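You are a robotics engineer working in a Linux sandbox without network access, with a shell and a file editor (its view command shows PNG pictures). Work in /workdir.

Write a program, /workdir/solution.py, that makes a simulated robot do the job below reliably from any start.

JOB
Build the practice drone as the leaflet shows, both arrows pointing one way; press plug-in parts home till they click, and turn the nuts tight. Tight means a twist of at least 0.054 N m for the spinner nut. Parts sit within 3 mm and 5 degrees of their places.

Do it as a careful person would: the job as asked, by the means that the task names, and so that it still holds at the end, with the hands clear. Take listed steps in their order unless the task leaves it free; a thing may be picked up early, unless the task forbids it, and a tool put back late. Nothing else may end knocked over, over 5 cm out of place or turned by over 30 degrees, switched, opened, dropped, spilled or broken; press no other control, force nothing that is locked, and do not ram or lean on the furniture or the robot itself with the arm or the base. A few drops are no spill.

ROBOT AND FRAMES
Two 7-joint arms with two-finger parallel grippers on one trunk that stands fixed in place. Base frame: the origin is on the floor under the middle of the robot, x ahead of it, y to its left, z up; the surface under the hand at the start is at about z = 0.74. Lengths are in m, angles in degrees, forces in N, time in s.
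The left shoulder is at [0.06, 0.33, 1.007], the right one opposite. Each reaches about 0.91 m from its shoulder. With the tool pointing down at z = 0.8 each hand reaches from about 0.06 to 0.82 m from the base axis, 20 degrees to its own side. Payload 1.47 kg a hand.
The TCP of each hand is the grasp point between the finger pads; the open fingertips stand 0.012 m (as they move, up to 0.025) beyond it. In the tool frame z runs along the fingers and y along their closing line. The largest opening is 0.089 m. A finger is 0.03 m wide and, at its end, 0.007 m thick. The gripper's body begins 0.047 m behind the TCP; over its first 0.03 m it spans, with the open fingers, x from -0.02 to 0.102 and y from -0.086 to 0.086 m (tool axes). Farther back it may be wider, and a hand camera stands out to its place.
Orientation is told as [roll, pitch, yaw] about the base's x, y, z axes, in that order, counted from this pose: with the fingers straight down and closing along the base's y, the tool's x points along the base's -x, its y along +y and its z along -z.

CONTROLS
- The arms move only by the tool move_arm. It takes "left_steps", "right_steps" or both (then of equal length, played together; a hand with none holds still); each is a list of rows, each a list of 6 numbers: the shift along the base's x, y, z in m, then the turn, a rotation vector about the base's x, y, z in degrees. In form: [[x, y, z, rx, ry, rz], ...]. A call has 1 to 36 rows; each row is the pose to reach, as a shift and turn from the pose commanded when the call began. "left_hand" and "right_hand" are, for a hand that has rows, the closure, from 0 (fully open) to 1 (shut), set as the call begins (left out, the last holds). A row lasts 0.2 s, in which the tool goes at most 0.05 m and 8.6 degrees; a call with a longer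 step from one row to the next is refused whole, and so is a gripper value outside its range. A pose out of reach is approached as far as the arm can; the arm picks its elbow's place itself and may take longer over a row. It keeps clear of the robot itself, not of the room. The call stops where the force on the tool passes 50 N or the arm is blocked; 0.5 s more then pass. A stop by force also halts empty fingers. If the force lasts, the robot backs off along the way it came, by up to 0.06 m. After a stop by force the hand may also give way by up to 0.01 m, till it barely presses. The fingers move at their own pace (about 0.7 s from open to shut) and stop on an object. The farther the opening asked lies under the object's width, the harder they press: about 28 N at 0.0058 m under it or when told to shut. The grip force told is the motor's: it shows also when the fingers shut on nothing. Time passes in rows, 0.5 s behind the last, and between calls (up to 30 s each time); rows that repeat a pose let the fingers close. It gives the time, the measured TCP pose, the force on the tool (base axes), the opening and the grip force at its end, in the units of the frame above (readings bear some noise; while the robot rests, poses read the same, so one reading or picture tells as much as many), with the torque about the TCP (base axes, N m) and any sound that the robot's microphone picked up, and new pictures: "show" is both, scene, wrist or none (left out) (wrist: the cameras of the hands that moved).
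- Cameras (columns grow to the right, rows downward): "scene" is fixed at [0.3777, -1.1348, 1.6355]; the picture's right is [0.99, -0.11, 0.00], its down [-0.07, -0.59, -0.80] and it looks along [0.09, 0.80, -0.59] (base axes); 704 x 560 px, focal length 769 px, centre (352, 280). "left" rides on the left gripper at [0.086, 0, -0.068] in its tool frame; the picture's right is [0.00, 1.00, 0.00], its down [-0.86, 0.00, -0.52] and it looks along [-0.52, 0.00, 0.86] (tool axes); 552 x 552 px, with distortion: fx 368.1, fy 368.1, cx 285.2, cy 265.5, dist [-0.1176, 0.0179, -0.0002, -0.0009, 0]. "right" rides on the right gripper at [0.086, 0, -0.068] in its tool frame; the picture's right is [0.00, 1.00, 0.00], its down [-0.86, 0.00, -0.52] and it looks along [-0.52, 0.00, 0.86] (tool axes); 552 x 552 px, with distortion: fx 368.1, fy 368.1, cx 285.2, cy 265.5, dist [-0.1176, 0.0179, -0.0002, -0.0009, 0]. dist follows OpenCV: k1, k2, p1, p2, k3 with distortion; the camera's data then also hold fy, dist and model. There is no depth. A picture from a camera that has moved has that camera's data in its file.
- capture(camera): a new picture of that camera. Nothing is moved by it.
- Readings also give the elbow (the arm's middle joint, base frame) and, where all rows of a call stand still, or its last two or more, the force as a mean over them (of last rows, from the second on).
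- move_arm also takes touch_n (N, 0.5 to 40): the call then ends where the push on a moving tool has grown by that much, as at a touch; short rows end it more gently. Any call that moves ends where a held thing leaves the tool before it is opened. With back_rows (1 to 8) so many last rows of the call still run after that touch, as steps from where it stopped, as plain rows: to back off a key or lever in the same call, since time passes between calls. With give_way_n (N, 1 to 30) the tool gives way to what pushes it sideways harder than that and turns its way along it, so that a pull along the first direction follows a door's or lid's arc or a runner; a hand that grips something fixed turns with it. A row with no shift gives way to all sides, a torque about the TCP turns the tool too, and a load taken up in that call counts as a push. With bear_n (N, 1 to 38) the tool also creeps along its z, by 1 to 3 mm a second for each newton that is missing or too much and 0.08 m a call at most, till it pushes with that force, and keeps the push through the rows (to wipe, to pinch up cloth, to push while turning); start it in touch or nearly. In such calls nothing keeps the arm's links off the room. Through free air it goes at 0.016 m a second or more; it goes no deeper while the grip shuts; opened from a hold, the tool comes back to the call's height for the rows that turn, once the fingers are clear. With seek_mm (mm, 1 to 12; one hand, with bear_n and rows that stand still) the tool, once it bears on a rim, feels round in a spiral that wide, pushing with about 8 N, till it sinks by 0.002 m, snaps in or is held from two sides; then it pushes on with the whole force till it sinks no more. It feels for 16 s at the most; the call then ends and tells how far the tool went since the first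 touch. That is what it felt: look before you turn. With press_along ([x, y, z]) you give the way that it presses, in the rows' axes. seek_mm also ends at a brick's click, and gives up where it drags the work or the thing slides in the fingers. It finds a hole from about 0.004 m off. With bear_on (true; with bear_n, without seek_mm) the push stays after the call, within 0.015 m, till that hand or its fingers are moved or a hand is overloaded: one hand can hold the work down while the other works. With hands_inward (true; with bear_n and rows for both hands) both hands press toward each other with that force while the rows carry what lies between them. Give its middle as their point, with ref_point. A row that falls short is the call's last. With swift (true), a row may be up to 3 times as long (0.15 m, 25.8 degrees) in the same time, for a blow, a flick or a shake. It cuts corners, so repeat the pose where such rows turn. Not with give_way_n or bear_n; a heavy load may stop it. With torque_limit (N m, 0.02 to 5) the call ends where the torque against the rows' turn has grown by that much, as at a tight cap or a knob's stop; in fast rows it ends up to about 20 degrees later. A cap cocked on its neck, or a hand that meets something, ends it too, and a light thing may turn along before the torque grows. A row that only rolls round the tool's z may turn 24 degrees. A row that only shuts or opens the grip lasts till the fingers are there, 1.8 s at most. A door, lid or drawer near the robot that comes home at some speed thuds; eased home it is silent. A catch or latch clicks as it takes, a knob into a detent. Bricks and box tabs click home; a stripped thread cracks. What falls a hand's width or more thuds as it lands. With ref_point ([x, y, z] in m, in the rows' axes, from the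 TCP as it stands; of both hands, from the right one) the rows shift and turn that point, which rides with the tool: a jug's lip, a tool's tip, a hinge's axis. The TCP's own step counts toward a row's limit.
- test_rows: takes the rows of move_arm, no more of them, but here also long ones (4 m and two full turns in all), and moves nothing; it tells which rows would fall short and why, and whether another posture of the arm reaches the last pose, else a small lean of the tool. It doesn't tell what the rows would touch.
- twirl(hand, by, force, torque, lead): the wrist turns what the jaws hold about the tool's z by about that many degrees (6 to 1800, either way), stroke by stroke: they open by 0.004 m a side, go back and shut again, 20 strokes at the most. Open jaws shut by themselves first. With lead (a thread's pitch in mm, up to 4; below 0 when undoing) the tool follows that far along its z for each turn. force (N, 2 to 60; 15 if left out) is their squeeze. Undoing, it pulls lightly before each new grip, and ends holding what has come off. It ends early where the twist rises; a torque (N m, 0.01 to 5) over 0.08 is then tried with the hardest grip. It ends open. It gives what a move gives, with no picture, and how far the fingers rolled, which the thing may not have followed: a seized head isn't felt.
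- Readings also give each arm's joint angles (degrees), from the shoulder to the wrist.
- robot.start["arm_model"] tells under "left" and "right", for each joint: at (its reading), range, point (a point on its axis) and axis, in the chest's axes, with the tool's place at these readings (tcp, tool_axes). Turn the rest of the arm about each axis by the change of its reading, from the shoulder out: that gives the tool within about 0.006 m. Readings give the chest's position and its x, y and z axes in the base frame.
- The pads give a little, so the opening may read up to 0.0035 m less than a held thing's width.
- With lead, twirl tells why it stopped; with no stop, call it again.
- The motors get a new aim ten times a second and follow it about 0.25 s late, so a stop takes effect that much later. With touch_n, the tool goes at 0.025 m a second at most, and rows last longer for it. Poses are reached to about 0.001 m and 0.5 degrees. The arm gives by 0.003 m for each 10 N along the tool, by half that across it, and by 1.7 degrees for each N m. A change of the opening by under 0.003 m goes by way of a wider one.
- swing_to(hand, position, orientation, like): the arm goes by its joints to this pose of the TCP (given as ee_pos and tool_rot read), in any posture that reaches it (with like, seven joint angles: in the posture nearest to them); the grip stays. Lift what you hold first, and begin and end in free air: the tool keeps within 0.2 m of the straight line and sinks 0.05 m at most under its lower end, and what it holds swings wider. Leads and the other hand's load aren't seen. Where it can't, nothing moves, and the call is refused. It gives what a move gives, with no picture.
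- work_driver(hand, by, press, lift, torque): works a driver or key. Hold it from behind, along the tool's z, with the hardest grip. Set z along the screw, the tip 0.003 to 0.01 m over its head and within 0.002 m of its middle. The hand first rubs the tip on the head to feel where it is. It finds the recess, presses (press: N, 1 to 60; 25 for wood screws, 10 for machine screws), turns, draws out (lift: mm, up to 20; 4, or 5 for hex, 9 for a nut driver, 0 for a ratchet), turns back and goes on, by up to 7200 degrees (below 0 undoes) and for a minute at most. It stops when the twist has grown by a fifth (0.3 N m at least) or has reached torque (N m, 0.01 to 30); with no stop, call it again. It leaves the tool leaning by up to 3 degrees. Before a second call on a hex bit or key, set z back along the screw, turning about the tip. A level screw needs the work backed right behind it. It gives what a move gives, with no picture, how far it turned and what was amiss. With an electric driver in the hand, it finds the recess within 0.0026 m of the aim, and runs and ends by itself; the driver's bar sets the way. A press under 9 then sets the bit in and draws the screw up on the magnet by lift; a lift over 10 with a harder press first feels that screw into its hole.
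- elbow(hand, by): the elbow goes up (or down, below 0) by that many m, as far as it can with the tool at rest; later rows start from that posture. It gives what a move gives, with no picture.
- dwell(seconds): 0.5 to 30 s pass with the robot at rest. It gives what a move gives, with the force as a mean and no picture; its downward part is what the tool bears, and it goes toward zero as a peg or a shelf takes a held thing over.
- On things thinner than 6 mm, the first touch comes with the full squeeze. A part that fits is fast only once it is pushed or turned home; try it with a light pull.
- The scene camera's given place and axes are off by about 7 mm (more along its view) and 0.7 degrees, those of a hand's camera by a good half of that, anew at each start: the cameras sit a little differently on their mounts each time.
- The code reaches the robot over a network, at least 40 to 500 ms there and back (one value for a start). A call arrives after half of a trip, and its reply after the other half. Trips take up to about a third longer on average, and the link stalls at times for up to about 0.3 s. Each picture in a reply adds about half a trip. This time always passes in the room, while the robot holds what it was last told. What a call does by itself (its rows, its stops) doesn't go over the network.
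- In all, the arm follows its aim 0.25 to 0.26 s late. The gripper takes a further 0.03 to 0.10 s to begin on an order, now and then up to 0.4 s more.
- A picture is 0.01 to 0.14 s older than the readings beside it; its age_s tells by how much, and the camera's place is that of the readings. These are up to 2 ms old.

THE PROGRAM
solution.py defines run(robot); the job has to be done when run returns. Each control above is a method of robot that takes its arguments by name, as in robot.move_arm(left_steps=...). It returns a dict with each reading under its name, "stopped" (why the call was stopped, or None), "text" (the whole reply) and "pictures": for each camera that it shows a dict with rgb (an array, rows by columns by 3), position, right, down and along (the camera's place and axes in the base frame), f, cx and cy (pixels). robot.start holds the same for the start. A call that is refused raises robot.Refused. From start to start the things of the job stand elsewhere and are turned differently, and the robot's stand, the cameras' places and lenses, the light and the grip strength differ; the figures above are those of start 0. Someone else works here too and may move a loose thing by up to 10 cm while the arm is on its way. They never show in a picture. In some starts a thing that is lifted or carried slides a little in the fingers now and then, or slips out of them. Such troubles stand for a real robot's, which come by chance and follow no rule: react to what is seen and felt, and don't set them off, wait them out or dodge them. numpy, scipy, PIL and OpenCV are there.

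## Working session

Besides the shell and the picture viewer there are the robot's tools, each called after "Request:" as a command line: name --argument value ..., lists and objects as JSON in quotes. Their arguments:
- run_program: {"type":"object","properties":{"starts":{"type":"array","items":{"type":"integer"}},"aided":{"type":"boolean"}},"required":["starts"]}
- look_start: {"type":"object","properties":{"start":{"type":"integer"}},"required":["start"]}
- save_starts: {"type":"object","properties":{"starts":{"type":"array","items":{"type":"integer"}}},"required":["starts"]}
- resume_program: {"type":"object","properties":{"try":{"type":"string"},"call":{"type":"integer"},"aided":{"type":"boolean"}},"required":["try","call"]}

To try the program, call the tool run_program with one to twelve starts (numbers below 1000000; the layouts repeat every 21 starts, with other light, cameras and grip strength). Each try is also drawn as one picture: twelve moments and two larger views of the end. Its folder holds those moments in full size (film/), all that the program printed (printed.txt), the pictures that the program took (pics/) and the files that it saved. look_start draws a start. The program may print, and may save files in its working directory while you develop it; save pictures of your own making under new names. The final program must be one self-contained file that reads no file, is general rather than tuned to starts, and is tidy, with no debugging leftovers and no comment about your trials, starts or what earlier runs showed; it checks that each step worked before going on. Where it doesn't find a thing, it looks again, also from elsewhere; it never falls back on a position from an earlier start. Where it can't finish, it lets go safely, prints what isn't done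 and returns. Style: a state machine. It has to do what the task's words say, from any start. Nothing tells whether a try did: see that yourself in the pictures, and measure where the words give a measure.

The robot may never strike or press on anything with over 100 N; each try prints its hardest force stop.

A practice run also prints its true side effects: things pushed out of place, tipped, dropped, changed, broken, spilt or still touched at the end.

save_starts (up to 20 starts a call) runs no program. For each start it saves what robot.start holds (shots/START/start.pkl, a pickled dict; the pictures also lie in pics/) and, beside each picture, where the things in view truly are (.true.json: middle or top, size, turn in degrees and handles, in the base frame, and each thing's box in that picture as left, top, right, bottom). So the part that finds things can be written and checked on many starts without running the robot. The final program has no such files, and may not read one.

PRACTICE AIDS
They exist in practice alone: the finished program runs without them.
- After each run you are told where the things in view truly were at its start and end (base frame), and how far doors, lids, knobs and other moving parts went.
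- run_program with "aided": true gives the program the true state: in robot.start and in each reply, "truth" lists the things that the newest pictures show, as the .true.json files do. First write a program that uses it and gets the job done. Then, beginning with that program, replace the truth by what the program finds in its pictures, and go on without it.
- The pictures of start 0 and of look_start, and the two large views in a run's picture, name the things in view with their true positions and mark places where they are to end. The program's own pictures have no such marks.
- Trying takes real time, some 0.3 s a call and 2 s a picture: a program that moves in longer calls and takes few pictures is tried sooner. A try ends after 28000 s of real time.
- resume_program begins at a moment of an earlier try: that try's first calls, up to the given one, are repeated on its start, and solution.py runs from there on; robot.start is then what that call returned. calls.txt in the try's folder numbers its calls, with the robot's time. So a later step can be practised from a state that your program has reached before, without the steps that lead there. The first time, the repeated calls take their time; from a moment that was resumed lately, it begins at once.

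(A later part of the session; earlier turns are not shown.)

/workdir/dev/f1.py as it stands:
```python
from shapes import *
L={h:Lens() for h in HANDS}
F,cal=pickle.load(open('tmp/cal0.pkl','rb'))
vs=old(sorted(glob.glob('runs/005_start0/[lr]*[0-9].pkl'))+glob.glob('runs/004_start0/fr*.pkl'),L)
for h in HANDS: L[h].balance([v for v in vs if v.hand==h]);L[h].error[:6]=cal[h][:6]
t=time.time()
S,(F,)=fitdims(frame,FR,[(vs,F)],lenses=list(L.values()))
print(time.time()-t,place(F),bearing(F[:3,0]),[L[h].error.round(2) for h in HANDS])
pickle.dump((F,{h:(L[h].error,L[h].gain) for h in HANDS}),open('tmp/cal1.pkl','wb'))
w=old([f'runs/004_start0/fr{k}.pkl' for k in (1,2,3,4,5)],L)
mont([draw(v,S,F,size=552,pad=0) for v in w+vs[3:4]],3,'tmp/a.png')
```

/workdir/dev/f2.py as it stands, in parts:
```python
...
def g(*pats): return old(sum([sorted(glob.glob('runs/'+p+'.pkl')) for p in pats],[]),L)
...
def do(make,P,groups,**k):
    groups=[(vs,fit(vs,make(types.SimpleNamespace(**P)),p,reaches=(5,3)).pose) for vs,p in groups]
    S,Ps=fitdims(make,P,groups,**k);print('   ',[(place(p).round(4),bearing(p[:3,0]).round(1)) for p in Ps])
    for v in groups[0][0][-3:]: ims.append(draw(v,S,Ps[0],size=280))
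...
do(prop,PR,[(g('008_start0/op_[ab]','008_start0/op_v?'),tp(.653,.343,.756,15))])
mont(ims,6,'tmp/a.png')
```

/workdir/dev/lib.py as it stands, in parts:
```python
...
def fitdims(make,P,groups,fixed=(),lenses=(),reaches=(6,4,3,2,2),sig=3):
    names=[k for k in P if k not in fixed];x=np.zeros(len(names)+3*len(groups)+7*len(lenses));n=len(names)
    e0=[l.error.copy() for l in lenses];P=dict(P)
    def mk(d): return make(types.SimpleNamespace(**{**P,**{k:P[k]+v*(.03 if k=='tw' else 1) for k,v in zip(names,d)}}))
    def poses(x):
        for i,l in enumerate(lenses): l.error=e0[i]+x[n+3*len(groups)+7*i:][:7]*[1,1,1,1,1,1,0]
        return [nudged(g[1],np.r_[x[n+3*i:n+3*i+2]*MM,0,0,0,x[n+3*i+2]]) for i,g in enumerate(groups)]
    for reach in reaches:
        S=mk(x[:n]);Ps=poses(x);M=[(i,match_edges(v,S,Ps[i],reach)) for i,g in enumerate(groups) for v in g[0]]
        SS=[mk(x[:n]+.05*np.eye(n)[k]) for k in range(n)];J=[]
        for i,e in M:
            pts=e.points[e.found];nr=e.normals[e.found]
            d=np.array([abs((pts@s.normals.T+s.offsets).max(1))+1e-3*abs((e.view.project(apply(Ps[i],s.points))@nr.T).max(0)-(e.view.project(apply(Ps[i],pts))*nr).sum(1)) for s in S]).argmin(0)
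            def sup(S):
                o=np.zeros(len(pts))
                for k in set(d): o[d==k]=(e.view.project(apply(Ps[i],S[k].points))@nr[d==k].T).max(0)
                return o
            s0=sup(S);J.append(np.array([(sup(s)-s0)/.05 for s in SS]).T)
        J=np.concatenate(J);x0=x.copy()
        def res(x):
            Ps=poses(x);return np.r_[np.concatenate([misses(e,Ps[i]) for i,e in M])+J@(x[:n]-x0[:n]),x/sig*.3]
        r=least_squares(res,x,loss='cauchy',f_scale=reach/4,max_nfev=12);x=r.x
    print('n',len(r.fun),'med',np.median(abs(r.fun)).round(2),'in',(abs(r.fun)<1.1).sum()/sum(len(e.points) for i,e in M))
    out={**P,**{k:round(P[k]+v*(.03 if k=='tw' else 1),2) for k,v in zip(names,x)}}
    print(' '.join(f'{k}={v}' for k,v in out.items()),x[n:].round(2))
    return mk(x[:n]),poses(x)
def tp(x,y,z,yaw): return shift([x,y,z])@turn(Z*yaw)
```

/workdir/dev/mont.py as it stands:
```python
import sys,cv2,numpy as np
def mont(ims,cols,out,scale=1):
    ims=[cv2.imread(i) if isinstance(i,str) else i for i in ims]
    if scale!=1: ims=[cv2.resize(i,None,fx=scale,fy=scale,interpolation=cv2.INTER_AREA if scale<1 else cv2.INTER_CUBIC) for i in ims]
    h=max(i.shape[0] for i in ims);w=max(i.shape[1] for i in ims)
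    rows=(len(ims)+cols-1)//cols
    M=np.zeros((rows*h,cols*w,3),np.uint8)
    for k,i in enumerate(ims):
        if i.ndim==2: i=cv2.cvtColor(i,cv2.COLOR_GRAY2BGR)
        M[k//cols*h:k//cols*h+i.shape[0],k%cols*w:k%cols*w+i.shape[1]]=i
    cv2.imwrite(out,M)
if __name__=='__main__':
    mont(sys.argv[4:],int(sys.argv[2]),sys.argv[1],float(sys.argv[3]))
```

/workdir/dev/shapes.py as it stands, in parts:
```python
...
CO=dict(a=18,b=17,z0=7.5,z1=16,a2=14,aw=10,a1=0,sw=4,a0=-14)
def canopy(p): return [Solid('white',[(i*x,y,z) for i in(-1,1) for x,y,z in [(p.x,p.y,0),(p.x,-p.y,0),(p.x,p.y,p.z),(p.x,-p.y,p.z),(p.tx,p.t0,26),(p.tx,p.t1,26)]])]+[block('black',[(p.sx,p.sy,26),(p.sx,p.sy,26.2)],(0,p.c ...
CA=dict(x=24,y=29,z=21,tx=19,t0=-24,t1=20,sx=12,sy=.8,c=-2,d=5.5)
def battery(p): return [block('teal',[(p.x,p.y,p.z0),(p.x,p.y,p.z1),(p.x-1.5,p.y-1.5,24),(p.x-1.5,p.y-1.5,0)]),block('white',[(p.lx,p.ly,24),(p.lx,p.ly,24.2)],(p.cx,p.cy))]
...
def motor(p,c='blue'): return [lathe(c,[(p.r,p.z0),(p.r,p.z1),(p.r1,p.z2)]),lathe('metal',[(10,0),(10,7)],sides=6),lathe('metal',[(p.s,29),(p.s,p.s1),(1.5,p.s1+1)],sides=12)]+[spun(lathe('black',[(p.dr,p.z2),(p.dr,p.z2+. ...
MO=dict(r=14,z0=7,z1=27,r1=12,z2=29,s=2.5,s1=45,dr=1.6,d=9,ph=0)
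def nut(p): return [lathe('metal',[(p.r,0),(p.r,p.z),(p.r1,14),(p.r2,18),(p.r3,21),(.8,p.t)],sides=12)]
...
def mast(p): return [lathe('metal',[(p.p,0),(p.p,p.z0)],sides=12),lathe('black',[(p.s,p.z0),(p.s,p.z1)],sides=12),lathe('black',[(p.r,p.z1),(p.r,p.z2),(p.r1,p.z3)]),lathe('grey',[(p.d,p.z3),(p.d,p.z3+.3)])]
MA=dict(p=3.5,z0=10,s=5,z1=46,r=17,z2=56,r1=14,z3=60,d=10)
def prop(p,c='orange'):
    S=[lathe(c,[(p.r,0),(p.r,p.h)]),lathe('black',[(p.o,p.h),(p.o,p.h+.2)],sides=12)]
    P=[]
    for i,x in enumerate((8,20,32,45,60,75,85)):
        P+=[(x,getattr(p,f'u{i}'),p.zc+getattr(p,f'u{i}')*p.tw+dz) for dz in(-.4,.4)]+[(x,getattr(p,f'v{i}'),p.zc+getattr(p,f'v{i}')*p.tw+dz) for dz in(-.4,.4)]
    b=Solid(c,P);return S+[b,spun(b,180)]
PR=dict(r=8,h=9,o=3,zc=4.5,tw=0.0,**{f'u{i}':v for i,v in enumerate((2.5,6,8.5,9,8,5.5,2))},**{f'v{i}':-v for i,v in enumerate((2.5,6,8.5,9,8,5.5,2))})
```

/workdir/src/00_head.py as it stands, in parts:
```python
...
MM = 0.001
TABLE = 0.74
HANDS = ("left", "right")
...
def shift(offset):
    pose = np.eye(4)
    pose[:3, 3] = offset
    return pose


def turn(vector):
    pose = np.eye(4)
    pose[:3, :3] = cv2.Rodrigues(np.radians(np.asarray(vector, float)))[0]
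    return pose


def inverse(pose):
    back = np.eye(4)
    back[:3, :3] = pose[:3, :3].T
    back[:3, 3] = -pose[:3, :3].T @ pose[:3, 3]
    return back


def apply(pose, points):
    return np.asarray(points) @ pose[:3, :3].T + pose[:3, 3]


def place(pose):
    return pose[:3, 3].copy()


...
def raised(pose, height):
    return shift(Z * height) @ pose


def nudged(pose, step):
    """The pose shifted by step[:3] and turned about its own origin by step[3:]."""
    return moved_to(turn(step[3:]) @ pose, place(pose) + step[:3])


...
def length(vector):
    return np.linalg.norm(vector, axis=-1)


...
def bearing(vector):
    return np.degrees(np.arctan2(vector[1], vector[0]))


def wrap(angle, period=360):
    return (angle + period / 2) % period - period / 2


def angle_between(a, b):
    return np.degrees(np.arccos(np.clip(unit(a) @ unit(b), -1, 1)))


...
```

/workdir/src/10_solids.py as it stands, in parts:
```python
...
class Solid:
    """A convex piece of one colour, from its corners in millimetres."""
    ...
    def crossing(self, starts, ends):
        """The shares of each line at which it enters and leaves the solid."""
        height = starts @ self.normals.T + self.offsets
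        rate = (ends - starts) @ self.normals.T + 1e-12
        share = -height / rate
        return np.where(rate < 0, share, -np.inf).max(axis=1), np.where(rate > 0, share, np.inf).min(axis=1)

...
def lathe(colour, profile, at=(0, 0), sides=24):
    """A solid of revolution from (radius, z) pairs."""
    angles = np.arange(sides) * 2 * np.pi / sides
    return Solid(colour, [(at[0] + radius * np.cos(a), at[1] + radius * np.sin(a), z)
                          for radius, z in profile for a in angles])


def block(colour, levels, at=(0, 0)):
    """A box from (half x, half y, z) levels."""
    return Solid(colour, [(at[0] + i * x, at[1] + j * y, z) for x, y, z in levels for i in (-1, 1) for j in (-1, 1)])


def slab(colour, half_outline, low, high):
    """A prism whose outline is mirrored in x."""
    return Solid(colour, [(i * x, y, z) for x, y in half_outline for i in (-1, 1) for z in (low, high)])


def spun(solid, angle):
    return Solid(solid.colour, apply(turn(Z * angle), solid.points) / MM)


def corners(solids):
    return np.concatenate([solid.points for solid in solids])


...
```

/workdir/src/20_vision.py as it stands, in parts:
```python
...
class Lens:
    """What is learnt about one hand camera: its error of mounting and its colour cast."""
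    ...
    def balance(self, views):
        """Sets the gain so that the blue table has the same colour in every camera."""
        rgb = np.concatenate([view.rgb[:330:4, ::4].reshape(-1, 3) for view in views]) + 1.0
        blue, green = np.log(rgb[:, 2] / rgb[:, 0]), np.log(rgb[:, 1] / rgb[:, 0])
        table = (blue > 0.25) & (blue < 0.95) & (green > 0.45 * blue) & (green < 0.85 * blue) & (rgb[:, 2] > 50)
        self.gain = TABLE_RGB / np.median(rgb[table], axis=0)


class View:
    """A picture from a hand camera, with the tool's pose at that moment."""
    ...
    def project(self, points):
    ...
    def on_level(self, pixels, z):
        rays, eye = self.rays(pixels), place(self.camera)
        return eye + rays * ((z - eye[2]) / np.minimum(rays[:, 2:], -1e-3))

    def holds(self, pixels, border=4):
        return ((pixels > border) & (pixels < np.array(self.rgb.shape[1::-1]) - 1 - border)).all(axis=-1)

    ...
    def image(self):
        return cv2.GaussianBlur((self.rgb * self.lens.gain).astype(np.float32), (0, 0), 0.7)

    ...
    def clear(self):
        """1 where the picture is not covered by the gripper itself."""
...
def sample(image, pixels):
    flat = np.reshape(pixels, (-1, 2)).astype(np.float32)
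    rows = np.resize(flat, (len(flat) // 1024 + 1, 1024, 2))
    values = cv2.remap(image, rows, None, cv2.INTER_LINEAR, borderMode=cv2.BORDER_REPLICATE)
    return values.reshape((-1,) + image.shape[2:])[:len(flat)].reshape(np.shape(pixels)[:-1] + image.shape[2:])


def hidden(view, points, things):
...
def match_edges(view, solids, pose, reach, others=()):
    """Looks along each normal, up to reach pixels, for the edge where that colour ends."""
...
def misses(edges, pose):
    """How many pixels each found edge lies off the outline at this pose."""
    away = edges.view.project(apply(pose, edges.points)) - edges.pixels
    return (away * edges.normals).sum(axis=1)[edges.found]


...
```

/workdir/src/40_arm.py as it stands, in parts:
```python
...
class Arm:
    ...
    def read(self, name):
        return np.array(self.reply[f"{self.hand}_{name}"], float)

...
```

View /workdir/tmp/a.png

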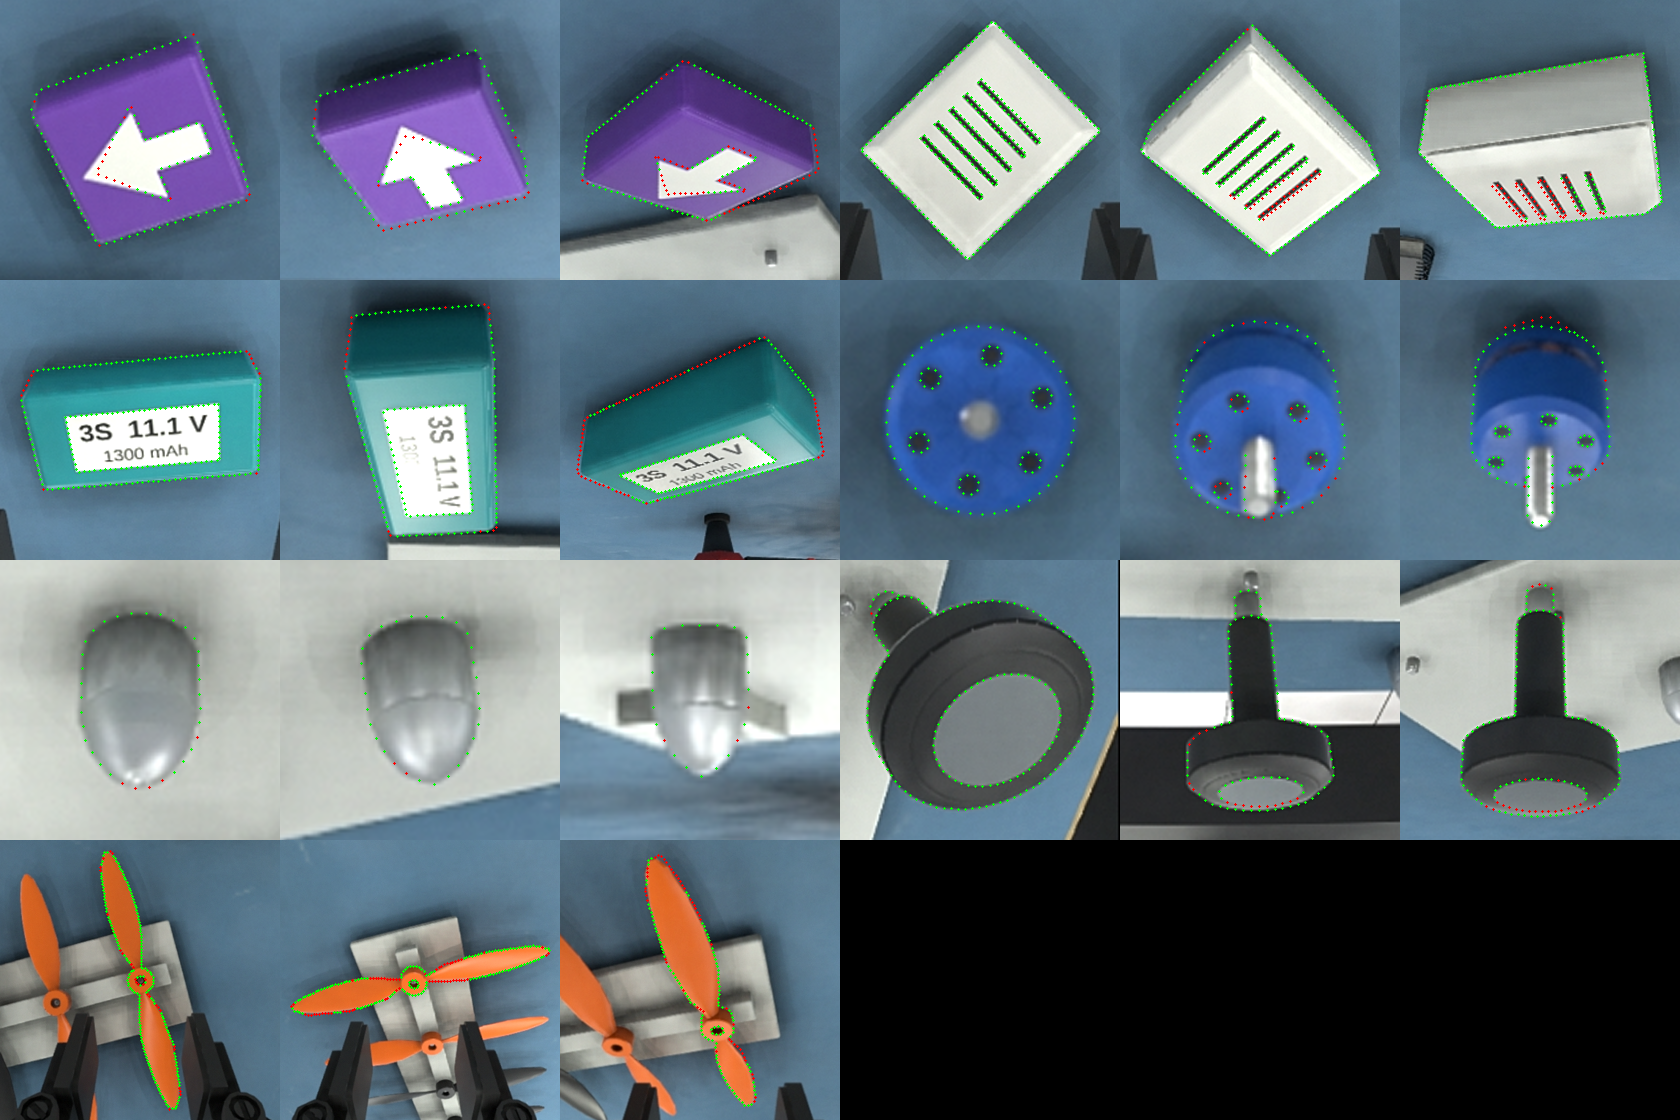

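```bash
cd /workdir && python - <<'EOF'
s=open('dev/lib.py').read()
a=s.index("        SS=[mk");b=s.index("        J=np.concatenate(J)")
s=s[:a]+'''        SS=[mk(x[:n]+.02*np.eye(n)[k]) for k in range(n)];J=[]
        D=[np.array([(lambda d:d*(length(d)<1e-4)[:,None])(T[j].points[length(s.points[:,None]-T[j].points).argmin(1)]-s.points) for T in SS])/.02 for j,s in enumerate(S)]
        for i,e in M:
            pts=e.points[e.found];nr=e.normals[e.found];A=[];B=[];DA=[];DB=[]
            for j,s in enumerate(S):
                r=cv2.convexHull(np.clip(e.view.project(apply(Ps[i],s.points)),-900,1400).astype(np.float32),returnPoints=False)[:,0];q=np.roll(r,-1)
                A.append(s.points[r]);B.append(s.points[q]);DA.append(D[j][:,r]);DB.append(D[j][:,q])
            A=np.concatenate(A);B=np.concatenate(B);DA=np.concatenate(DA,1);DB=np.concatenate(DB,1)
            f=np.clip(((pts[:,None]-A)*(B-A)).sum(2)/(length(B-A)**2+1e-15),0,1);k=length(pts[:,None]-A-f[...,None]*(B-A)).argmin(1);f=f[np.arange(len(k)),k][:,None]
            d=DA[:,k]*(1-f)+DB[:,k]*f
            J.append((((e.view.project(apply(Ps[i],pts+d*.1))-e.view.project(apply(Ps[i],pts)))*nr).sum(2)*10).T)
'''+s[b:]
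open('dev/lib.py','w').write(s)
s=open('dev/shapes.py').read()
s=s.replace("tx=19,t0=-24,t1=20,sx=12,sy=.8,c=-2,d=5.5","tx=18,t0=-23.5,t1=23.5,sx=13,sy=.8,c=0,d=6,h=26").replace("(p.sx,p.sy,26),(p.sx,p.sy,26.2)","(p.sx,p.sy,p.h),(p.sx,p.sy,p.h+.2)").replace("(p.tx,p.t0,26),(p.tx,p.t1,26)","(p.tx,p.t0,p.h),(p.tx,p.t1,p.h)")
s=s.replace("p=3.5,z0=10,s=5,z1=46,r=17,z2=56,r1=14,z3=60,d=10","p=3.9,z0=11,s=6.4,z1=49,r=19,z2=57.5,r1=15.5,z3=61,d=11").replace("tw=0.0","tw=0.28").replace("z0=7,z1=27,r1=12,z2=29,s=2.5,s1=45,dr=1.6,d=9,","z0=9,z1=28,r1=12,z2=29.5,s=2.5,s1=45,dr=1.6,d=9.5,")
open('dev/shapes.py','w').write(s)
s=open('dev/f2.py').read()
s=s.replace("mont(ims","do(lambda p:prop(p,'black'),{**PR,'tw':-.28},[(g('008_start0/bp_[ab]','008_start0/bp_v?'),tp(.626,.447,.756,15))])\nmont(ims")
open('dev/f2.py','w').write(s)
EOF
python dev/f1.py; cp tmp/a.png tmp/b.png; python dev/f2.py
```

```text
n 24889 med 0.43 in 0.8414328173852627
b0x=3.3 b0y=108.34 bx=28.4 b1y=84.93 b2x=28.44 b2y=-59.49 b4x=19.46 b3x=14.09 b3y=-99.61 bz=25.23 a2=102.85 aw=10.25 a1=90.71 sw=3.46 a0=81.29 dx=20.79 dy=25.75 dz=36.21 dc=46.96 yx=20.89 yy=39.47 yz=39.06 yc=-30.13 ur=8.81 uz=41.84 uc=-86.09 R=149.93 sr0=13.69 s00=24.22 sr=17.74 s0=29.93 s1=38.01 w0=8.15 w=8.2 z0=25.76 z1=29.12 n0=90.65 n1=95.21 nz=32.14 nw=8.78 nl=25.14 f0=8.03 f1=5.64 f2=10.05 [ 0.12 -0.08 -0.02 -0.14  0.05 -0.45  0.03  0.02  0.04 -0.   -0.2   0.32 -0.32  0.08  0.03 -0.01  0.  ]
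24.322683095932007 [0.55097374 0.03123132 0.74      ] 179.4524854025093 [array([-0.85,  0.93, -0.29,  0.01,  0.3 , -0.  ,  0.  ]), array([-0.04,  3.24,  6.96,  0.02, -0.42,  0.11,  0.  ])]
n 754 med 0.35 in 0.9283819628647215
a=17.73 b=16.95 z0=6.25 z1=16.42 a2=13.57 aw=10.99 a1=-1.79 sw=3.68 a0=-13.67 [ 0.09  0.07 -0.02]
    [(array([ 0.4094, -0.4395,  0.74  ]), np.float64(-69.1))]
n 1342 med 0.21 in 1.0075244544770505
x=24.15 y=29.13 z=20.28 tx=18.61 t0=-22.97 t1=24.19 sx=12.92 sy=0.74 c=0.01 d=5.99 h=25.29 [-0.01  0.11  0.1 ]
    [(array([ 0.7366, -0.4188,  0.74  ]), np.float64(-135.7))]
n 1145 med 0.32 in 0.8982608695652174
x=17.23 y=35.53 z0=1.61 z1=22.71 lx=10.01 ly=22.99 cx=-0.01 cy=0.05 [ 0.21 -0.01 -0.04]
    [(array([ 0.6048, -0.1913,  0.74  ]), np.float64(95.4))]
n 745 med 0.2 in 0.9257759784075573
r=13.98 z0=8.08 z1=27.97 r1=12.32 z2=29.51 s=2.39 s1=45.44 dr=1.5 d=9.58 ph=0 [-0.03 -0.02  0.01]
    [(array([0.602 , 0.2603, 0.74  ]), np.float64(-9.8))]
n 306 med 0.31 in 0.8896103896103896
r=8.05 z=11.36 r1=7.65 r2=5.78 r3=3.1 t=22.74 [-0.05 -0.08  2.7   0.07  0.25 11.62]
    [(array([ 0.4755, -0.2838,  0.748 ]), np.float64(136.9)), (array([0.4017, 0.0477, 0.74  ]), np.float64(-79.7))]
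n 655 med 0.25 in 0.9568567026194145
p=3.88 z0=10.92 s=6.39 z1=48.97 r=19.0 z2=57.47 r1=15.29 z3=60.91 d=10.97 [-0.02  0.    0.01]
    [(array([ 0.4165, -0.3062,  0.748 ]), np.float64(-0.2))]
n 909 med 0.35 in 0.9115341545352743
r=7.88 h=8.92 o=2.99 zc=5.18 tw=0.29 u0=2.62 u1=6.0 u2=8.35 u3=8.74 u4=7.59 u5=5.14 u6=1.12 v0=-2.66 v1=-6.29 v2=-8.82 v3=-9.46 v4=-8.58 v5=-6.4 v6=-2.56 [ 0.07 -0.02  0.43]
    [(array([0.6524, 0.3427, 0.756 ]), np.float64(14.9))]
n 825 med 0.43 in 0.8713235294117647
r=7.88 h=8.69 o=3.0 zc=3.48 tw=-0.25 u0=2.0 u1=5.16 u2=7.21 u3=7.68 u4=6.09 u5=3.27 u6=-1.39 v0=-2.79 v1=-7.18 v2=-9.83 v3=-10.59 v4=-10.09 v5=-8.21 v6=-4.57 [-0.13  0.02  1.99]
    [(array([0.6254, 0.4472, 0.756 ]), np.float64(16.5))]
```

```bash
cd /workdir && cat > src/15_parts.py <<'EOF'
# ---------------------------------------------------------------- the kit
# Sizes are in millimetres. Every part stands on z = 0; the frame's nose points along +y.

class Kind:
    """A sort of part: its looks, how it can come to rest and where it is gripped.

    period: the turn about its axis after which it is the same (0 if it is round).
    widths: its width across x and, if it may be gripped so too, across y.
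    band: the heights between which the pads may hold it.
    """

    def __init__(self, name, solids, period, widths, band, tumbles):
        self.name, self.solids, self.period = name, solids, period
        self.colour = solids[0].colour
        self.widths, self.band = np.array(widths) * MM, np.array(band) * MM
        self.points = corners(solids)
        self.middle = Z * (solids[0].points[:, 2].min() + solids[0].points[:, 2].max()) / 2
        self.radius = length(self.points - self.middle).max()
        self.rests = [self.set_on(turn(tumble), 0) for tumble in [(0, 0, 0), *tumbles]]

    def bottom(self, pose):
        return apply(pose, self.points)[:, 2].min()

    def set_on(self, pose, level):
        return raised(pose, level - self.bottom(pose))


def arrow(colour, tail, neck, tip, shaft, head, z):
    return [slab(colour, [(0, tip), (head, neck)], z, z + 0.2), slab(colour, [(shaft, tail), (shaft, neck)], z, z + 0.2)]


def motor(colour):
    solids = [lathe(colour, [(14, 8), (14, 28), (12.3, 29.5)]),
              lathe("metal", [(9.5, 0), (9.5, 8)], sides=6),
              lathe("metal", [(2.4, 29), (2.4, 45.4), (1.5, 46.4)], sides=12)]
    solids += [spun(lathe("black", [(1.5, 29.5), (1.5, 29.7)], (9.6, 0), 10), 60 * k) for k in range(6)]
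    return Kind(f"{colour} motor", solids, 60, [28], (11, 28), [(90, 0, 0)])


def propeller(colour, pitch):
    chords = [(8, 2.6), (20, 6.1), (32, 8.6), (45, 9.1), (60, 8.1), (75, 5.8), (85, 1.8)]
    blade = Solid(colour, [(x, i * y, 4.6 + i * y * pitch + z) for x, y in chords for i in (-1, 1) for z in (-0.4, 0.4)])
    solids = [lathe(colour, [(7.9, 0), (7.9, 8.9)]), blade, spun(blade, 180),
              lathe("metal", [(3, 8.9), (3, 9.1)], sides=12)]
    return Kind(f"{colour} propeller", solids, 180, [16], (1.5, 9), [])


ARM_ANGLES = {"red": 45, "green": -45, "blue": -135, "yellow": 135}
SOCKETS = {colour: apply(turn(Z * angle), Y * 150) for colour, angle in ARM_ANGLES.items()}


def frame_solids():
    solids = [slab("black", [(3.3, 108.3), (28.4, 85), (28.4, -59.5), (19.5, -93), (14, -99.6)], 25.2, 30),
              block("grey", [(20.8, 25.8, 30), (20.8, 25.8, 36.2)], (0, 47)),
              block("grey", [(20.9, 39.5, 30), (20.9, 39.5, 39)], (0, -30)),
              lathe("grey", [(8.8, 30), (8.8, 41.9)], (0, -86)),
              *arrow("orange", 81.3, 90.7, 102.9, 3.5, 10.2, 30)]
    for colour, angle in ARM_ANGLES.items():
        solids += [lathe(colour, [(13.7, 24.2), (17.75, 30), (17.75, 38)], SOCKETS[colour], 6),
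                   spun(slab("black", [(8.2, 30), (8.2, 138)], 25.8, 29.1), angle),
                   spun(slab(colour, [(8.8, 90.65), (8.8, 95.2)], 25.1, 32.1), angle),
                   lathe("black", [(8, 0), (8, 24.2)], SOCKETS[colour], 12)]
    return solids


SIDES = [(90, 0, 0), (0, 90, 0), (180, 0, 0)]
FRAME = Kind("frame", frame_solids(), 360, [57], (20, 30), [])
CONTROLLER = Kind("flight controller",
                  [block("purple", [(17.75, 17.75, 6.2), (17.75, 17.75, 16.4), (17, 17, 17)]),
                   block("black", [(9, 3.5, 0), (9, 3.5, 6.2)]), *arrow("white", -13.7, -1.8, 13.6, 3.7, 11, 17)],
                  360, [36, 36], (8, 16.4), [*SIDES, (-90, 0, 0), (0, -90, 0), (23, 0, 0), (-23, 0, 0)])
CANOPY = Kind("canopy",
              [block("white", [(24.1, 29.1, 0), (24.1, 29.1, 20.3), (18.6, 23.6, 25.3)]),
               *[block("black", [(12.9, 0.75, 25.3), (12.9, 0.75, 25.5)], (0, 6 * k)) for k in range(-2, 3)]],
              180, [48, 58], (7, 20.3), SIDES)
BATTERY = Kind("battery",
               [block("teal", [(15.8, 34, 0), (17.25, 35.55, 1.6), (17.25, 35.55, 22.7), (15.8, 34, 24)]),
                block("white", [(10, 23, 24), (10, 23, 24.2)])],
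               180, [35, 72], (11, 22.7), SIDES)
MAST = Kind("antenna mast",
            [lathe("black", [(19, 49), (19, 57.5), (15.3, 60.9)]), lathe("black", [(6.4, 10.9), (6.4, 49)], sides=12),
             lathe("metal", [(3.9, 0), (3.9, 10.9)], sides=12), lathe("grey", [(11, 60.9), (11, 61.2)])],
            0, [38], (46, 57.5), [(72, 0, 0)])
NUT = Kind("spinner nut",
           [lathe("metal", [(7.9, 0), (7.9, 11.4), (7.5, 14), (5.7, 18), (3.1, 21), (0.8, 22.7)])],
           0, [16], (2, 11.4), [(90, 0, 0)])
MOTORS = {colour: motor(colour) for colour in ARM_ANGLES}
BLACK_PROPELLER, ORANGE_PROPELLER = propeller("black", -0.28), propeller("orange", 0.28)
PROPELLERS = {"red": BLACK_PROPELLER, "blue": BLACK_PROPELLER, "green": ORANGE_PROPELLER, "yellow": ORANGE_PROPELLER}

Step = namedtuple("Step", "kind seat arm")  # seat: the part's place on the frame; arm: that arm's colour
LEAFLET = [Step(CONTROLLER, shift(np.array([0, 47, 31]) * MM), None),
           Step(CANOPY, shift(np.array([0, 47, 30]) * MM), None),
           Step(BATTERY, shift(np.array([0, -30, 30]) * MM), None),
           *[Step(MOTORS[c], shift((SOCKETS[c] + Z * 31) * MM), c) for c in MOTORS],
           Step(MAST, shift(np.array([0, -86, 31]) * MM), None),
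           *[Step(PROPELLERS[c], shift((SOCKETS[c] + Z * 60.5) * MM), c) for c in PROPELLERS],
           *[Step(NUT, shift((SOCKETS[c] + Z * 69.5) * MM), c) for c in MOTORS]]


EOF
cat > src/25_find.py <<'EOF'
# ---------------------------------------------------------------- finding things

Blob = namedtuple("Blob", "view centre inside outside")
SUPPORTS = (0, 8 * MM, 16 * MM)  # the table, a holder, the propeller rack


def disc(radius):
    return cv2.getStructuringElement(cv2.MORPH_ELLIPSE, (2 * int(max(1, radius)) + 1,) * 2)


def silhouettes(view, things):
    mask = np.zeros(view.rgb.shape[:2], np.uint8)
    for thing in things:
        for solid in thing.solids:
            pixels = np.clip(view.project(apply(thing.pose, solid.points)), -3000, 3000)
            cv2.fillConvexPoly(mask, cv2.convexHull(pixels.astype(np.int32)), 1)
    return mask


def colour_masks(view, colour, scale):
    """Masks in which a part of that colour may stand out; grey ones can be on a grey holder."""
    masks = [view.mask(colour)]
    grey = view.image.max(axis=2)
    if colour == "metal":
        around = cv2.medianBlur(np.clip(grey, 0, 255).astype(np.uint8), 2 * min(int(0.02 * scale), 60) + 1)
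        masks += [((grey < share * around) & (around > 135)).astype(np.uint8) & masks[0] for share in (0.85, 0.72)]
        masks.append(view.mask("grey"))
    elif colour == "white":
        masks += [masks[0] & (grey > level) for level in (165, 185, 205)]
    elif colour == "black":
        masks.append(masks[0] & (grey < 80))
    return [cv2.morphologyEx(mask, cv2.MORPH_CLOSE, disc(1.2 * MM * scale)) for mask in masks]


def find_blobs(view, kind, known):
    """Patches of the kind's colour and of about its size, apart from the known things."""
    eye = place(view.camera)
    free = view.clear & (1 - cv2.dilate(silhouettes(view, known), disc(2)))
    blobs = []
    for mask in colour_masks(view, kind.colour, view.focal[0] / (eye[2] - TABLE)):
        _, labels, boxes, centres = cv2.connectedComponentsWithStats(mask & free)
        for label in np.nonzero(boxes[1:, 4] > 20)[0] + 1:
            spot = view.on_level(centres[label], TABLE + kind.middle[2])[0]
            size = 2 * kind.radius * view.focal[0] / apply(inverse(view.camera), spot)[2]
            fits = 0.35 < boxes[label, 2:4].max() / size < 1.5 and boxes[label, 4] > 0.02 * size ** 2
            if fits and length(spot - eye) < 0.65:
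                patch = (labels == label).astype(np.uint8)
                rim = cv2.dilate(patch, np.ones((int(0.5 * np.sqrt(boxes[label, 4])) | 1,) * 2, np.uint8))
                inside, outside = (np.argwhere(m)[:, ::-1] for m in (patch, rim & free & (1 - patch)))
                if len(outside):
                    blobs.append(Blob(view, centres[label], *(
                        view.rays(p[np.linspace(0, len(p) - 1, 67).astype(int)]) for p in (inside, outside))))
    return blobs


def gather(blobs, kind):
    """Groups blobs from different views whose rays meet; gives each group with that point."""
    groups = []
    tolerance = 4 * MM + 0.12 * kind.radius
    heights = [apply(rest, kind.middle)[2] for rest in kind.rests]
    levels = TABLE + np.arange(min(heights) - 4 * MM, max(heights) + 45 * MM, 4 * MM)
    while blobs:
        eyes = np.array([place(blob.view.camera) for blob in blobs])
        rays = np.array([blob.view.rays(blob.centre)[0] for blob in blobs])
        views = np.array([id(blob.view) for blob in blobs])
        spots = np.concatenate([eyes + rays * (z - eyes[:, 2:]) / rays[:, 2:] for z in levels])
        gaps = length(np.cross(spots[:, None] - eyes, rays)) / tolerance
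        votes = sum(np.maximum(1 - gaps[:, views == view].min(axis=1) ** 2, 0) for view in set(views))
        best = (votes - 2 * abs(spots[:, 2] - TABLE - heights[0])).argmax()
        members = [np.where(views == view, gaps[best], 9).argmin() for view in dict.fromkeys(views)]
        groups.append((spots[best], [blobs[i] for i in members if gaps[best, i] < 1]))
        blobs = [blob for blob, gap in zip(blobs, gaps[best]) if gap >= 1]
    return groups


def likeness(kind, pose, blobs):
    """How well the kind's own colour, at this pose, covers the blobs and no more."""
    back = inverse(pose)
    rays = np.concatenate([np.r_[blob.inside, blob.outside] for blob in blobs]) @ pose[:3, :3]
    eyes = np.repeat([apply(back, place(blob.view.camera)) for blob in blobs], len(rays) // len(blobs), axis=0)
    nearest, coloured = np.full(len(rays), np.inf), np.zeros(len(rays), bool)
    for solid in kind.solids:
        if solid.radius > 4 * MM:
            enter, leave = solid.crossing(eyes, eyes + rays)
            first = (enter < leave) & (enter < nearest)
            nearest[first], coloured[first] = enter[first], solid.colour == kind.colour
    inside, outside = coloured.reshape(len(blobs), 2, -1).mean(axis=(0, 2))
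    return inside - outside


def showing(views, point, known=()):
    """The views that show the point, the nearest first."""
    def shows(view):
        pixel = view.project(point)
        return view.holds(pixel, 10) and view.clear[int(pixel[1]), int(pixel[0])] and not hidden(view, point[None], known)[0]

    return sorted(filter(shows, views), key=lambda view: length(place(view.camera) - point))


def guess_poses(kind, spot, blobs):
    """The few likeliest ways for the kind to rest at that spot."""
    guesses = []
    for number, rest in enumerate(kind.rests):
        period = kind.period if number == 0 else 360
        for yaw in np.linspace(0, period, max(1, int(np.radians(period) * kind.radius / (6 * MM))), endpoint=False):
            pose = turn(Z * yaw) @ rest
            offset = spot - apply(pose, kind.middle)
            if offset[2] < TABLE + 22 * MM:
                offset[2] = TABLE + min(SUPPORTS, key=lambda level: abs(TABLE + level - offset[2]))
            pose = shift(offset) @ pose
            guesses.append((likeness(kind, pose, blobs), number, pose))
    guesses.sort(key=lambda guess: -guess[0])
    upright = [guess for guess in guesses if guess[1] == 0][:4 if kind.period == 60 else 2]
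    tumbled = [guess for guess in guesses if guess[1] > 0 and guess[0] > upright[0][0] - 0.03][:3]
    return [pose for merit, _, pose in upright + tumbled if merit > 0.3]


def tilt(pose):
    return angle_between(pose[:3, 2], Z)


def find(kind, views, known, near=None, within=0.2):
    """All the places where the views show a part of that kind, the most convincing first."""
    fits = []
    for spot, blobs in gather([blob for view in views for blob in find_blobs(view, kind, known)], kind):
        if near is not None and length((spot - near)[:2]) > within:
            continue
        showers = [view for view in showing(views, spot, known) if length(place(view.camera) - spot) < 0.6]
        if not showers or len(blobs) < 0.4 * len(showers):
            continue
        blobs = sorted(blobs, key=lambda blob: (blob.view not in showers, length(place(blob.view.camera) - spot)))
        freedom = UPRIGHT if len(showers) > 1 else ON_TABLE
        trials = [fit(showers[:4], kind.solids, pose, freedom, known, (8, 4, 2)) for pose in guess_poses(kind, spot, blobs[:3])]
        trials = [trial for trial in trials if trial.count > 15 and kind.bottom(trial.pose) > TABLE - 4 * MM]
        if trials:
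            fits.append(max(trials, key=lambda trial: trial.score + 0.06 * (tilt(trial.pose) < 5)))
    distinct = []
    for found in sorted(fits, key=lambda found: -found.score):
        middle = apply(found.pose, kind.middle)
        if found.score > 0.45 and all(length(apply(other.pose, kind.middle) - middle) > 0.015 for other in distinct):
            distinct.append(found)
    return distinct


def find_frame(views):
    """The frame's rough pose: where sockets of all four colours lie in their square."""
    cell = 3 * MM
    xs, ys = np.arange(0.2, 1.1, cell), np.arange(-0.8, 0.8, cell)
    grid = np.stack(np.meshgrid(xs, ys, [TABLE + 34 * MM]), axis=-1)[:, :, 0]
    seen, shares = np.zeros(grid.shape[:2], np.float32), dict.fromkeys(SOCKETS, 0)
    for view in views:
        pixels = view.project(grid)
        visible = view.holds(pixels) & (sample(view.clear, pixels) > 0)
        seen += visible
        for colour in SOCKETS:
            shares[colour] = shares[colour] + visible * sample(view.mask(colour), pixels)
    for colour in SOCKETS:
        share = shares[colour] / (seen + 0.5)
        shares[colour] = np.maximum(cv2.GaussianBlur(share, (0, 0), 3) - cv2.GaussianBlur(share, (0, 0), 12), 0) ** 0.5
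    best, pose = 1.9, None
    for yaw in range(0, 360, 2):
        votes = sum(np.roll(shares[colour], -np.round(apply(turn(Z * yaw), at)[1::-1] * MM / cell).astype(int), (0, 1))
                    for colour, at in SOCKETS.items())
        if votes.max() > best:
            row, column = np.unravel_index(votes.argmax(), votes.shape)
            best, pose = votes.max(), shift([xs[column], ys[row], TABLE]) @ turn(Z * yaw)
    return pose


def calibrate(views, frame):
    """Fits the cameras' errors of mounting and the frame's pose to the same pictures."""
    lenses = list(dict.fromkeys(view.lens for view in views))
    spread = np.r_[1, 1, 1, np.tile([5, 5, 5, 0.5, 0.5, 0.5, 0.3], len(lenses))]

    def settle(values):
        for lens, error in zip(lenses, values[3:].reshape(-1, 7)):
            lens.error = error
        return nudged(frame, values[:3] @ ON_TABLE)

    values = np.concatenate([np.zeros(3)] + [lens.error for lens in lenses])
    views = [view for view in views if view.holds(view.project(place(frame)), -60)]
    for reach in (30, 18, 10, 5, 3, 2):
        solids = FRAME.solids if reach < 15 else [solid for solid in FRAME.solids if solid.colour in HUES]
        matches = [match_edges(view, solids, settle(values), reach) for view in views]

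        def errors(trial):
            pose = settle(trial)
            return np.concatenate([misses(edges, pose) for edges in matches] + [trial / spread])

        values = least_squares(errors, values, loss="cauchy", f_scale=reach / 4, x_scale=spread, max_nfev=10).x
    return fit(views, FRAME.solids, settle(values), reaches=(2,))


EOF
cat >> dev/lib.py <<'EOF'
def survey(k):
    d=pickle.load(open(glob.glob(f'/workdir/runs/01[34]_start{k}/survey.pkl')[0],'rb'))
    L={h:Lens() for h in HANDS};vs=[]
    for v in d['views']:
        w=View(v['pic'],L[v['hand']],v['read'][v['hand']+'_grip_width']);w.hand=v['hand'];w.name=v['name'];vs.append(w)
    for h in HANDS: L[h].balance([v for v in vs if v.hand==h])
    f=f'/workdir/tmp/cal_{k}.pkl';F=None
    if os.path.exists(f):
        F,e=pickle.load(open(f,'rb'))
        for h in HANDS: L[h].error=e[h]
    return d,L,vs,F
KINDS={'flight controller':CONTROLLER,'white canopy':CANOPY,'flight battery':BATTERY,'antenna mast':MAST,'spinner nut':NUT,'black propeller':BLACK_PROPELLER,'orange propeller':ORANGE_PROPELLER,**{f'{c} motor':m for c,m in MOTORS.items()}}
def centre(kind,pose): return apply(pose,(kind.points.min(0)+kind.points.max(0))/2)
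EOF
cat > dev/t1.py <<'EOF'
from lib import *
for k in map(int,sys.argv[1:]):
    if os.path.exists(f'tmp/cal_{k}.pkl'): os.remove(f'tmp/cal_{k}.pkl')
    d,L,vs,_=survey(k);t=time.time();T=[t for t in d['truth'] if 'frame' in t['name']][0]
    F=find_frame([v for v in vs if v.name=='survey']);t1=time.time()
    r=calibrate(vs,F)
    print(k,((place(F)-T['centre'])[:2]*1e3).round(),((place(r.pose)-T['centre'])[:2]*1e3).round(1),round(wrap(bearing(r.pose[:3,0])-T['yaw']),1),round(r.score,2),[L[h].error.round(2) for h in HANDS],round(t1-t,1),round(time.time()-t1,1))
    pickle.dump((r.pose,{h:L[h].error for h in HANDS}),open(f'tmp/cal_{k}.pkl','wb'))
EOF
export OMP_NUM_THREADS=1; (python dev/t1.py 21 22 23 24 25 26 27 28 > tmp/o1 2>&1 &  python dev/t1.py 29 30 31 32 33 34 35 > tmp/o2 2>&1; wait); cat tmp/o1 tmp/o2
```

```text
21 [ 0. -1.] [-0.2 -0.2] 0.5 0.86 [array([-1.38, -3.24, -0.84, -0.2 , -0.19,  0.13, -0.01]), array([ 0.17, -0.41,  7.36, -0.43, -0.08, -0.02, -0.03])] 0.6 2.2
22 [-1.  5.] [-0.  -0.2] -0.0 0.86 [array([ 3.87, -3.64,  5.92,  0.19,  0.65, -0.39,  0.03]), array([ 0.43,  1.16,  0.09,  0.2 ,  0.23, -0.55, -0.34])] 0.6 1.9
23 [ 5. -1.] [0.8 0.4] 0.0 0.88 [array([ 2.35,  0.51,  6.6 , -0.08, -0.06, -0.11, -0.06]), array([-4.07,  3.15, -1.53,  0.19,  0.29, -0.11,  0.55])] 0.6 1.9
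24 [ 3. -1.] [-0.1 -0.6] 0.3 0.87 [array([ 0.64,  1.69,  6.48, -0.05,  0.25,  0.07, -0.37]), array([ 1.18, -0.46,  7.3 ,  0.14, -0.68, -0.08, -0.01])] 0.6 2.1
25 [-1. -1.] [-0.3  0.5] -0.4 0.85 [array([-3.5 ,  2.27,  3.34, -0.12,  0.21,  0.08, -0.22]), array([ 2.26,  0.6 , -3.26,  0.05, -0.08,  0.18,  0.13])] 0.6 2.1
26 [-1. -1.] [-0.7  0.6] -0.1 0.87 [array([-2.8 , -1.09,  0.65,  0.04, -0.08,  0.18,  0.06]), array([-2.38,  1.99,  3.11,  0.5 ,  0.09, -0.1 , -0.24])] 0.6 1.9
27 [ 1. -1.] [ 0.2 -0.4] -0.2 0.84 [array([-1.7 , -1.43, -8.99, -0.26,  0.41, -0.48, -0.07]), array([-0.17, -0.71, -8.2 ,  0.16,  0.03,  0.12,  0.25])] 0.6 2.0
28 [2. 2.] [-0.2  0.6] -0.0 0.86 [array([ 0.4 , -3.48,  1.23, -0.26,  0.14,  0.56,  0.05]), array([ 4.79,  1.75, -5.59, -0.29, -0.21, -0.19,  0.31])] 0.5 2.0
29 [ 0. -2.] [-0.1 -0.6] 0.3 0.86 [array([-4.47,  0.72, -2.9 ,  0.06,  0.27, -0.08,  0.24]), array([ 1.03, -2.  , -1.51,  0.24,  0.08, -0.32, -0.43])] 0.6 2.0
30 [-1.  0.] [-0.4 -0.1] -0.1 0.87 [array([ 2.82,  0.51,  4.6 ,  0.23, -0.34, -0.07, -0.37]), array([-2.96,  1.75,  2.48, -0.15, -0.31,  0.67,  0.02])] 0.6 1.9
31 [3. 5.] [-0.6  0.7] 0.1 0.86 [array([ 1.85,  1.09, -6.55, -0.14,  0.42, -0.19,  0.04]), array([-2.71, -0.29, -0.04,  0.02,  0.42, -0.04,  0.56])] 0.6 2.1
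32 [3. 0.] [0.3 0.2] -0.4 0.88 [array([-2.15,  0.7 ,  3.53, -0.17, -0.02,  0.08,  0.31]), array([-1.23,  5.01,  3.73,  0.4 ,  0.03,  0.46,  0.33])] 0.6 1.9
33 [1. 0.] [0.  0.5] -0.6 0.84 [array([ 0.73, -0.67,  3.79,  0.23, -0.28,  0.05, -0.11]), array([-0.21, -0.13, -4.69, -0.22, -0.06, -0.21,  0.28])] 0.6 2.1
34 [ 6. -3.] [ 0.1 -0.4] -0.4 0.87 [array([ 3.46,  2.88, -1.71, -0.59,  0.21,  0.08,  0.22]), array([-4.61,  0.65, -7.51, -0.35, -0.49,  0.04, -0.48])] 0.6 2.0
35 [4. 2.] [ 0.3 -0.1] 0.4 0.87 [array([-0.51, -1.35,  7.94, -0.34,  0.55,  0.62,  0.22]), array([ 2.58,  4.75, -0.71,  0.15, -0.22,  0.21,  0.28])] 0.6 1.9
```

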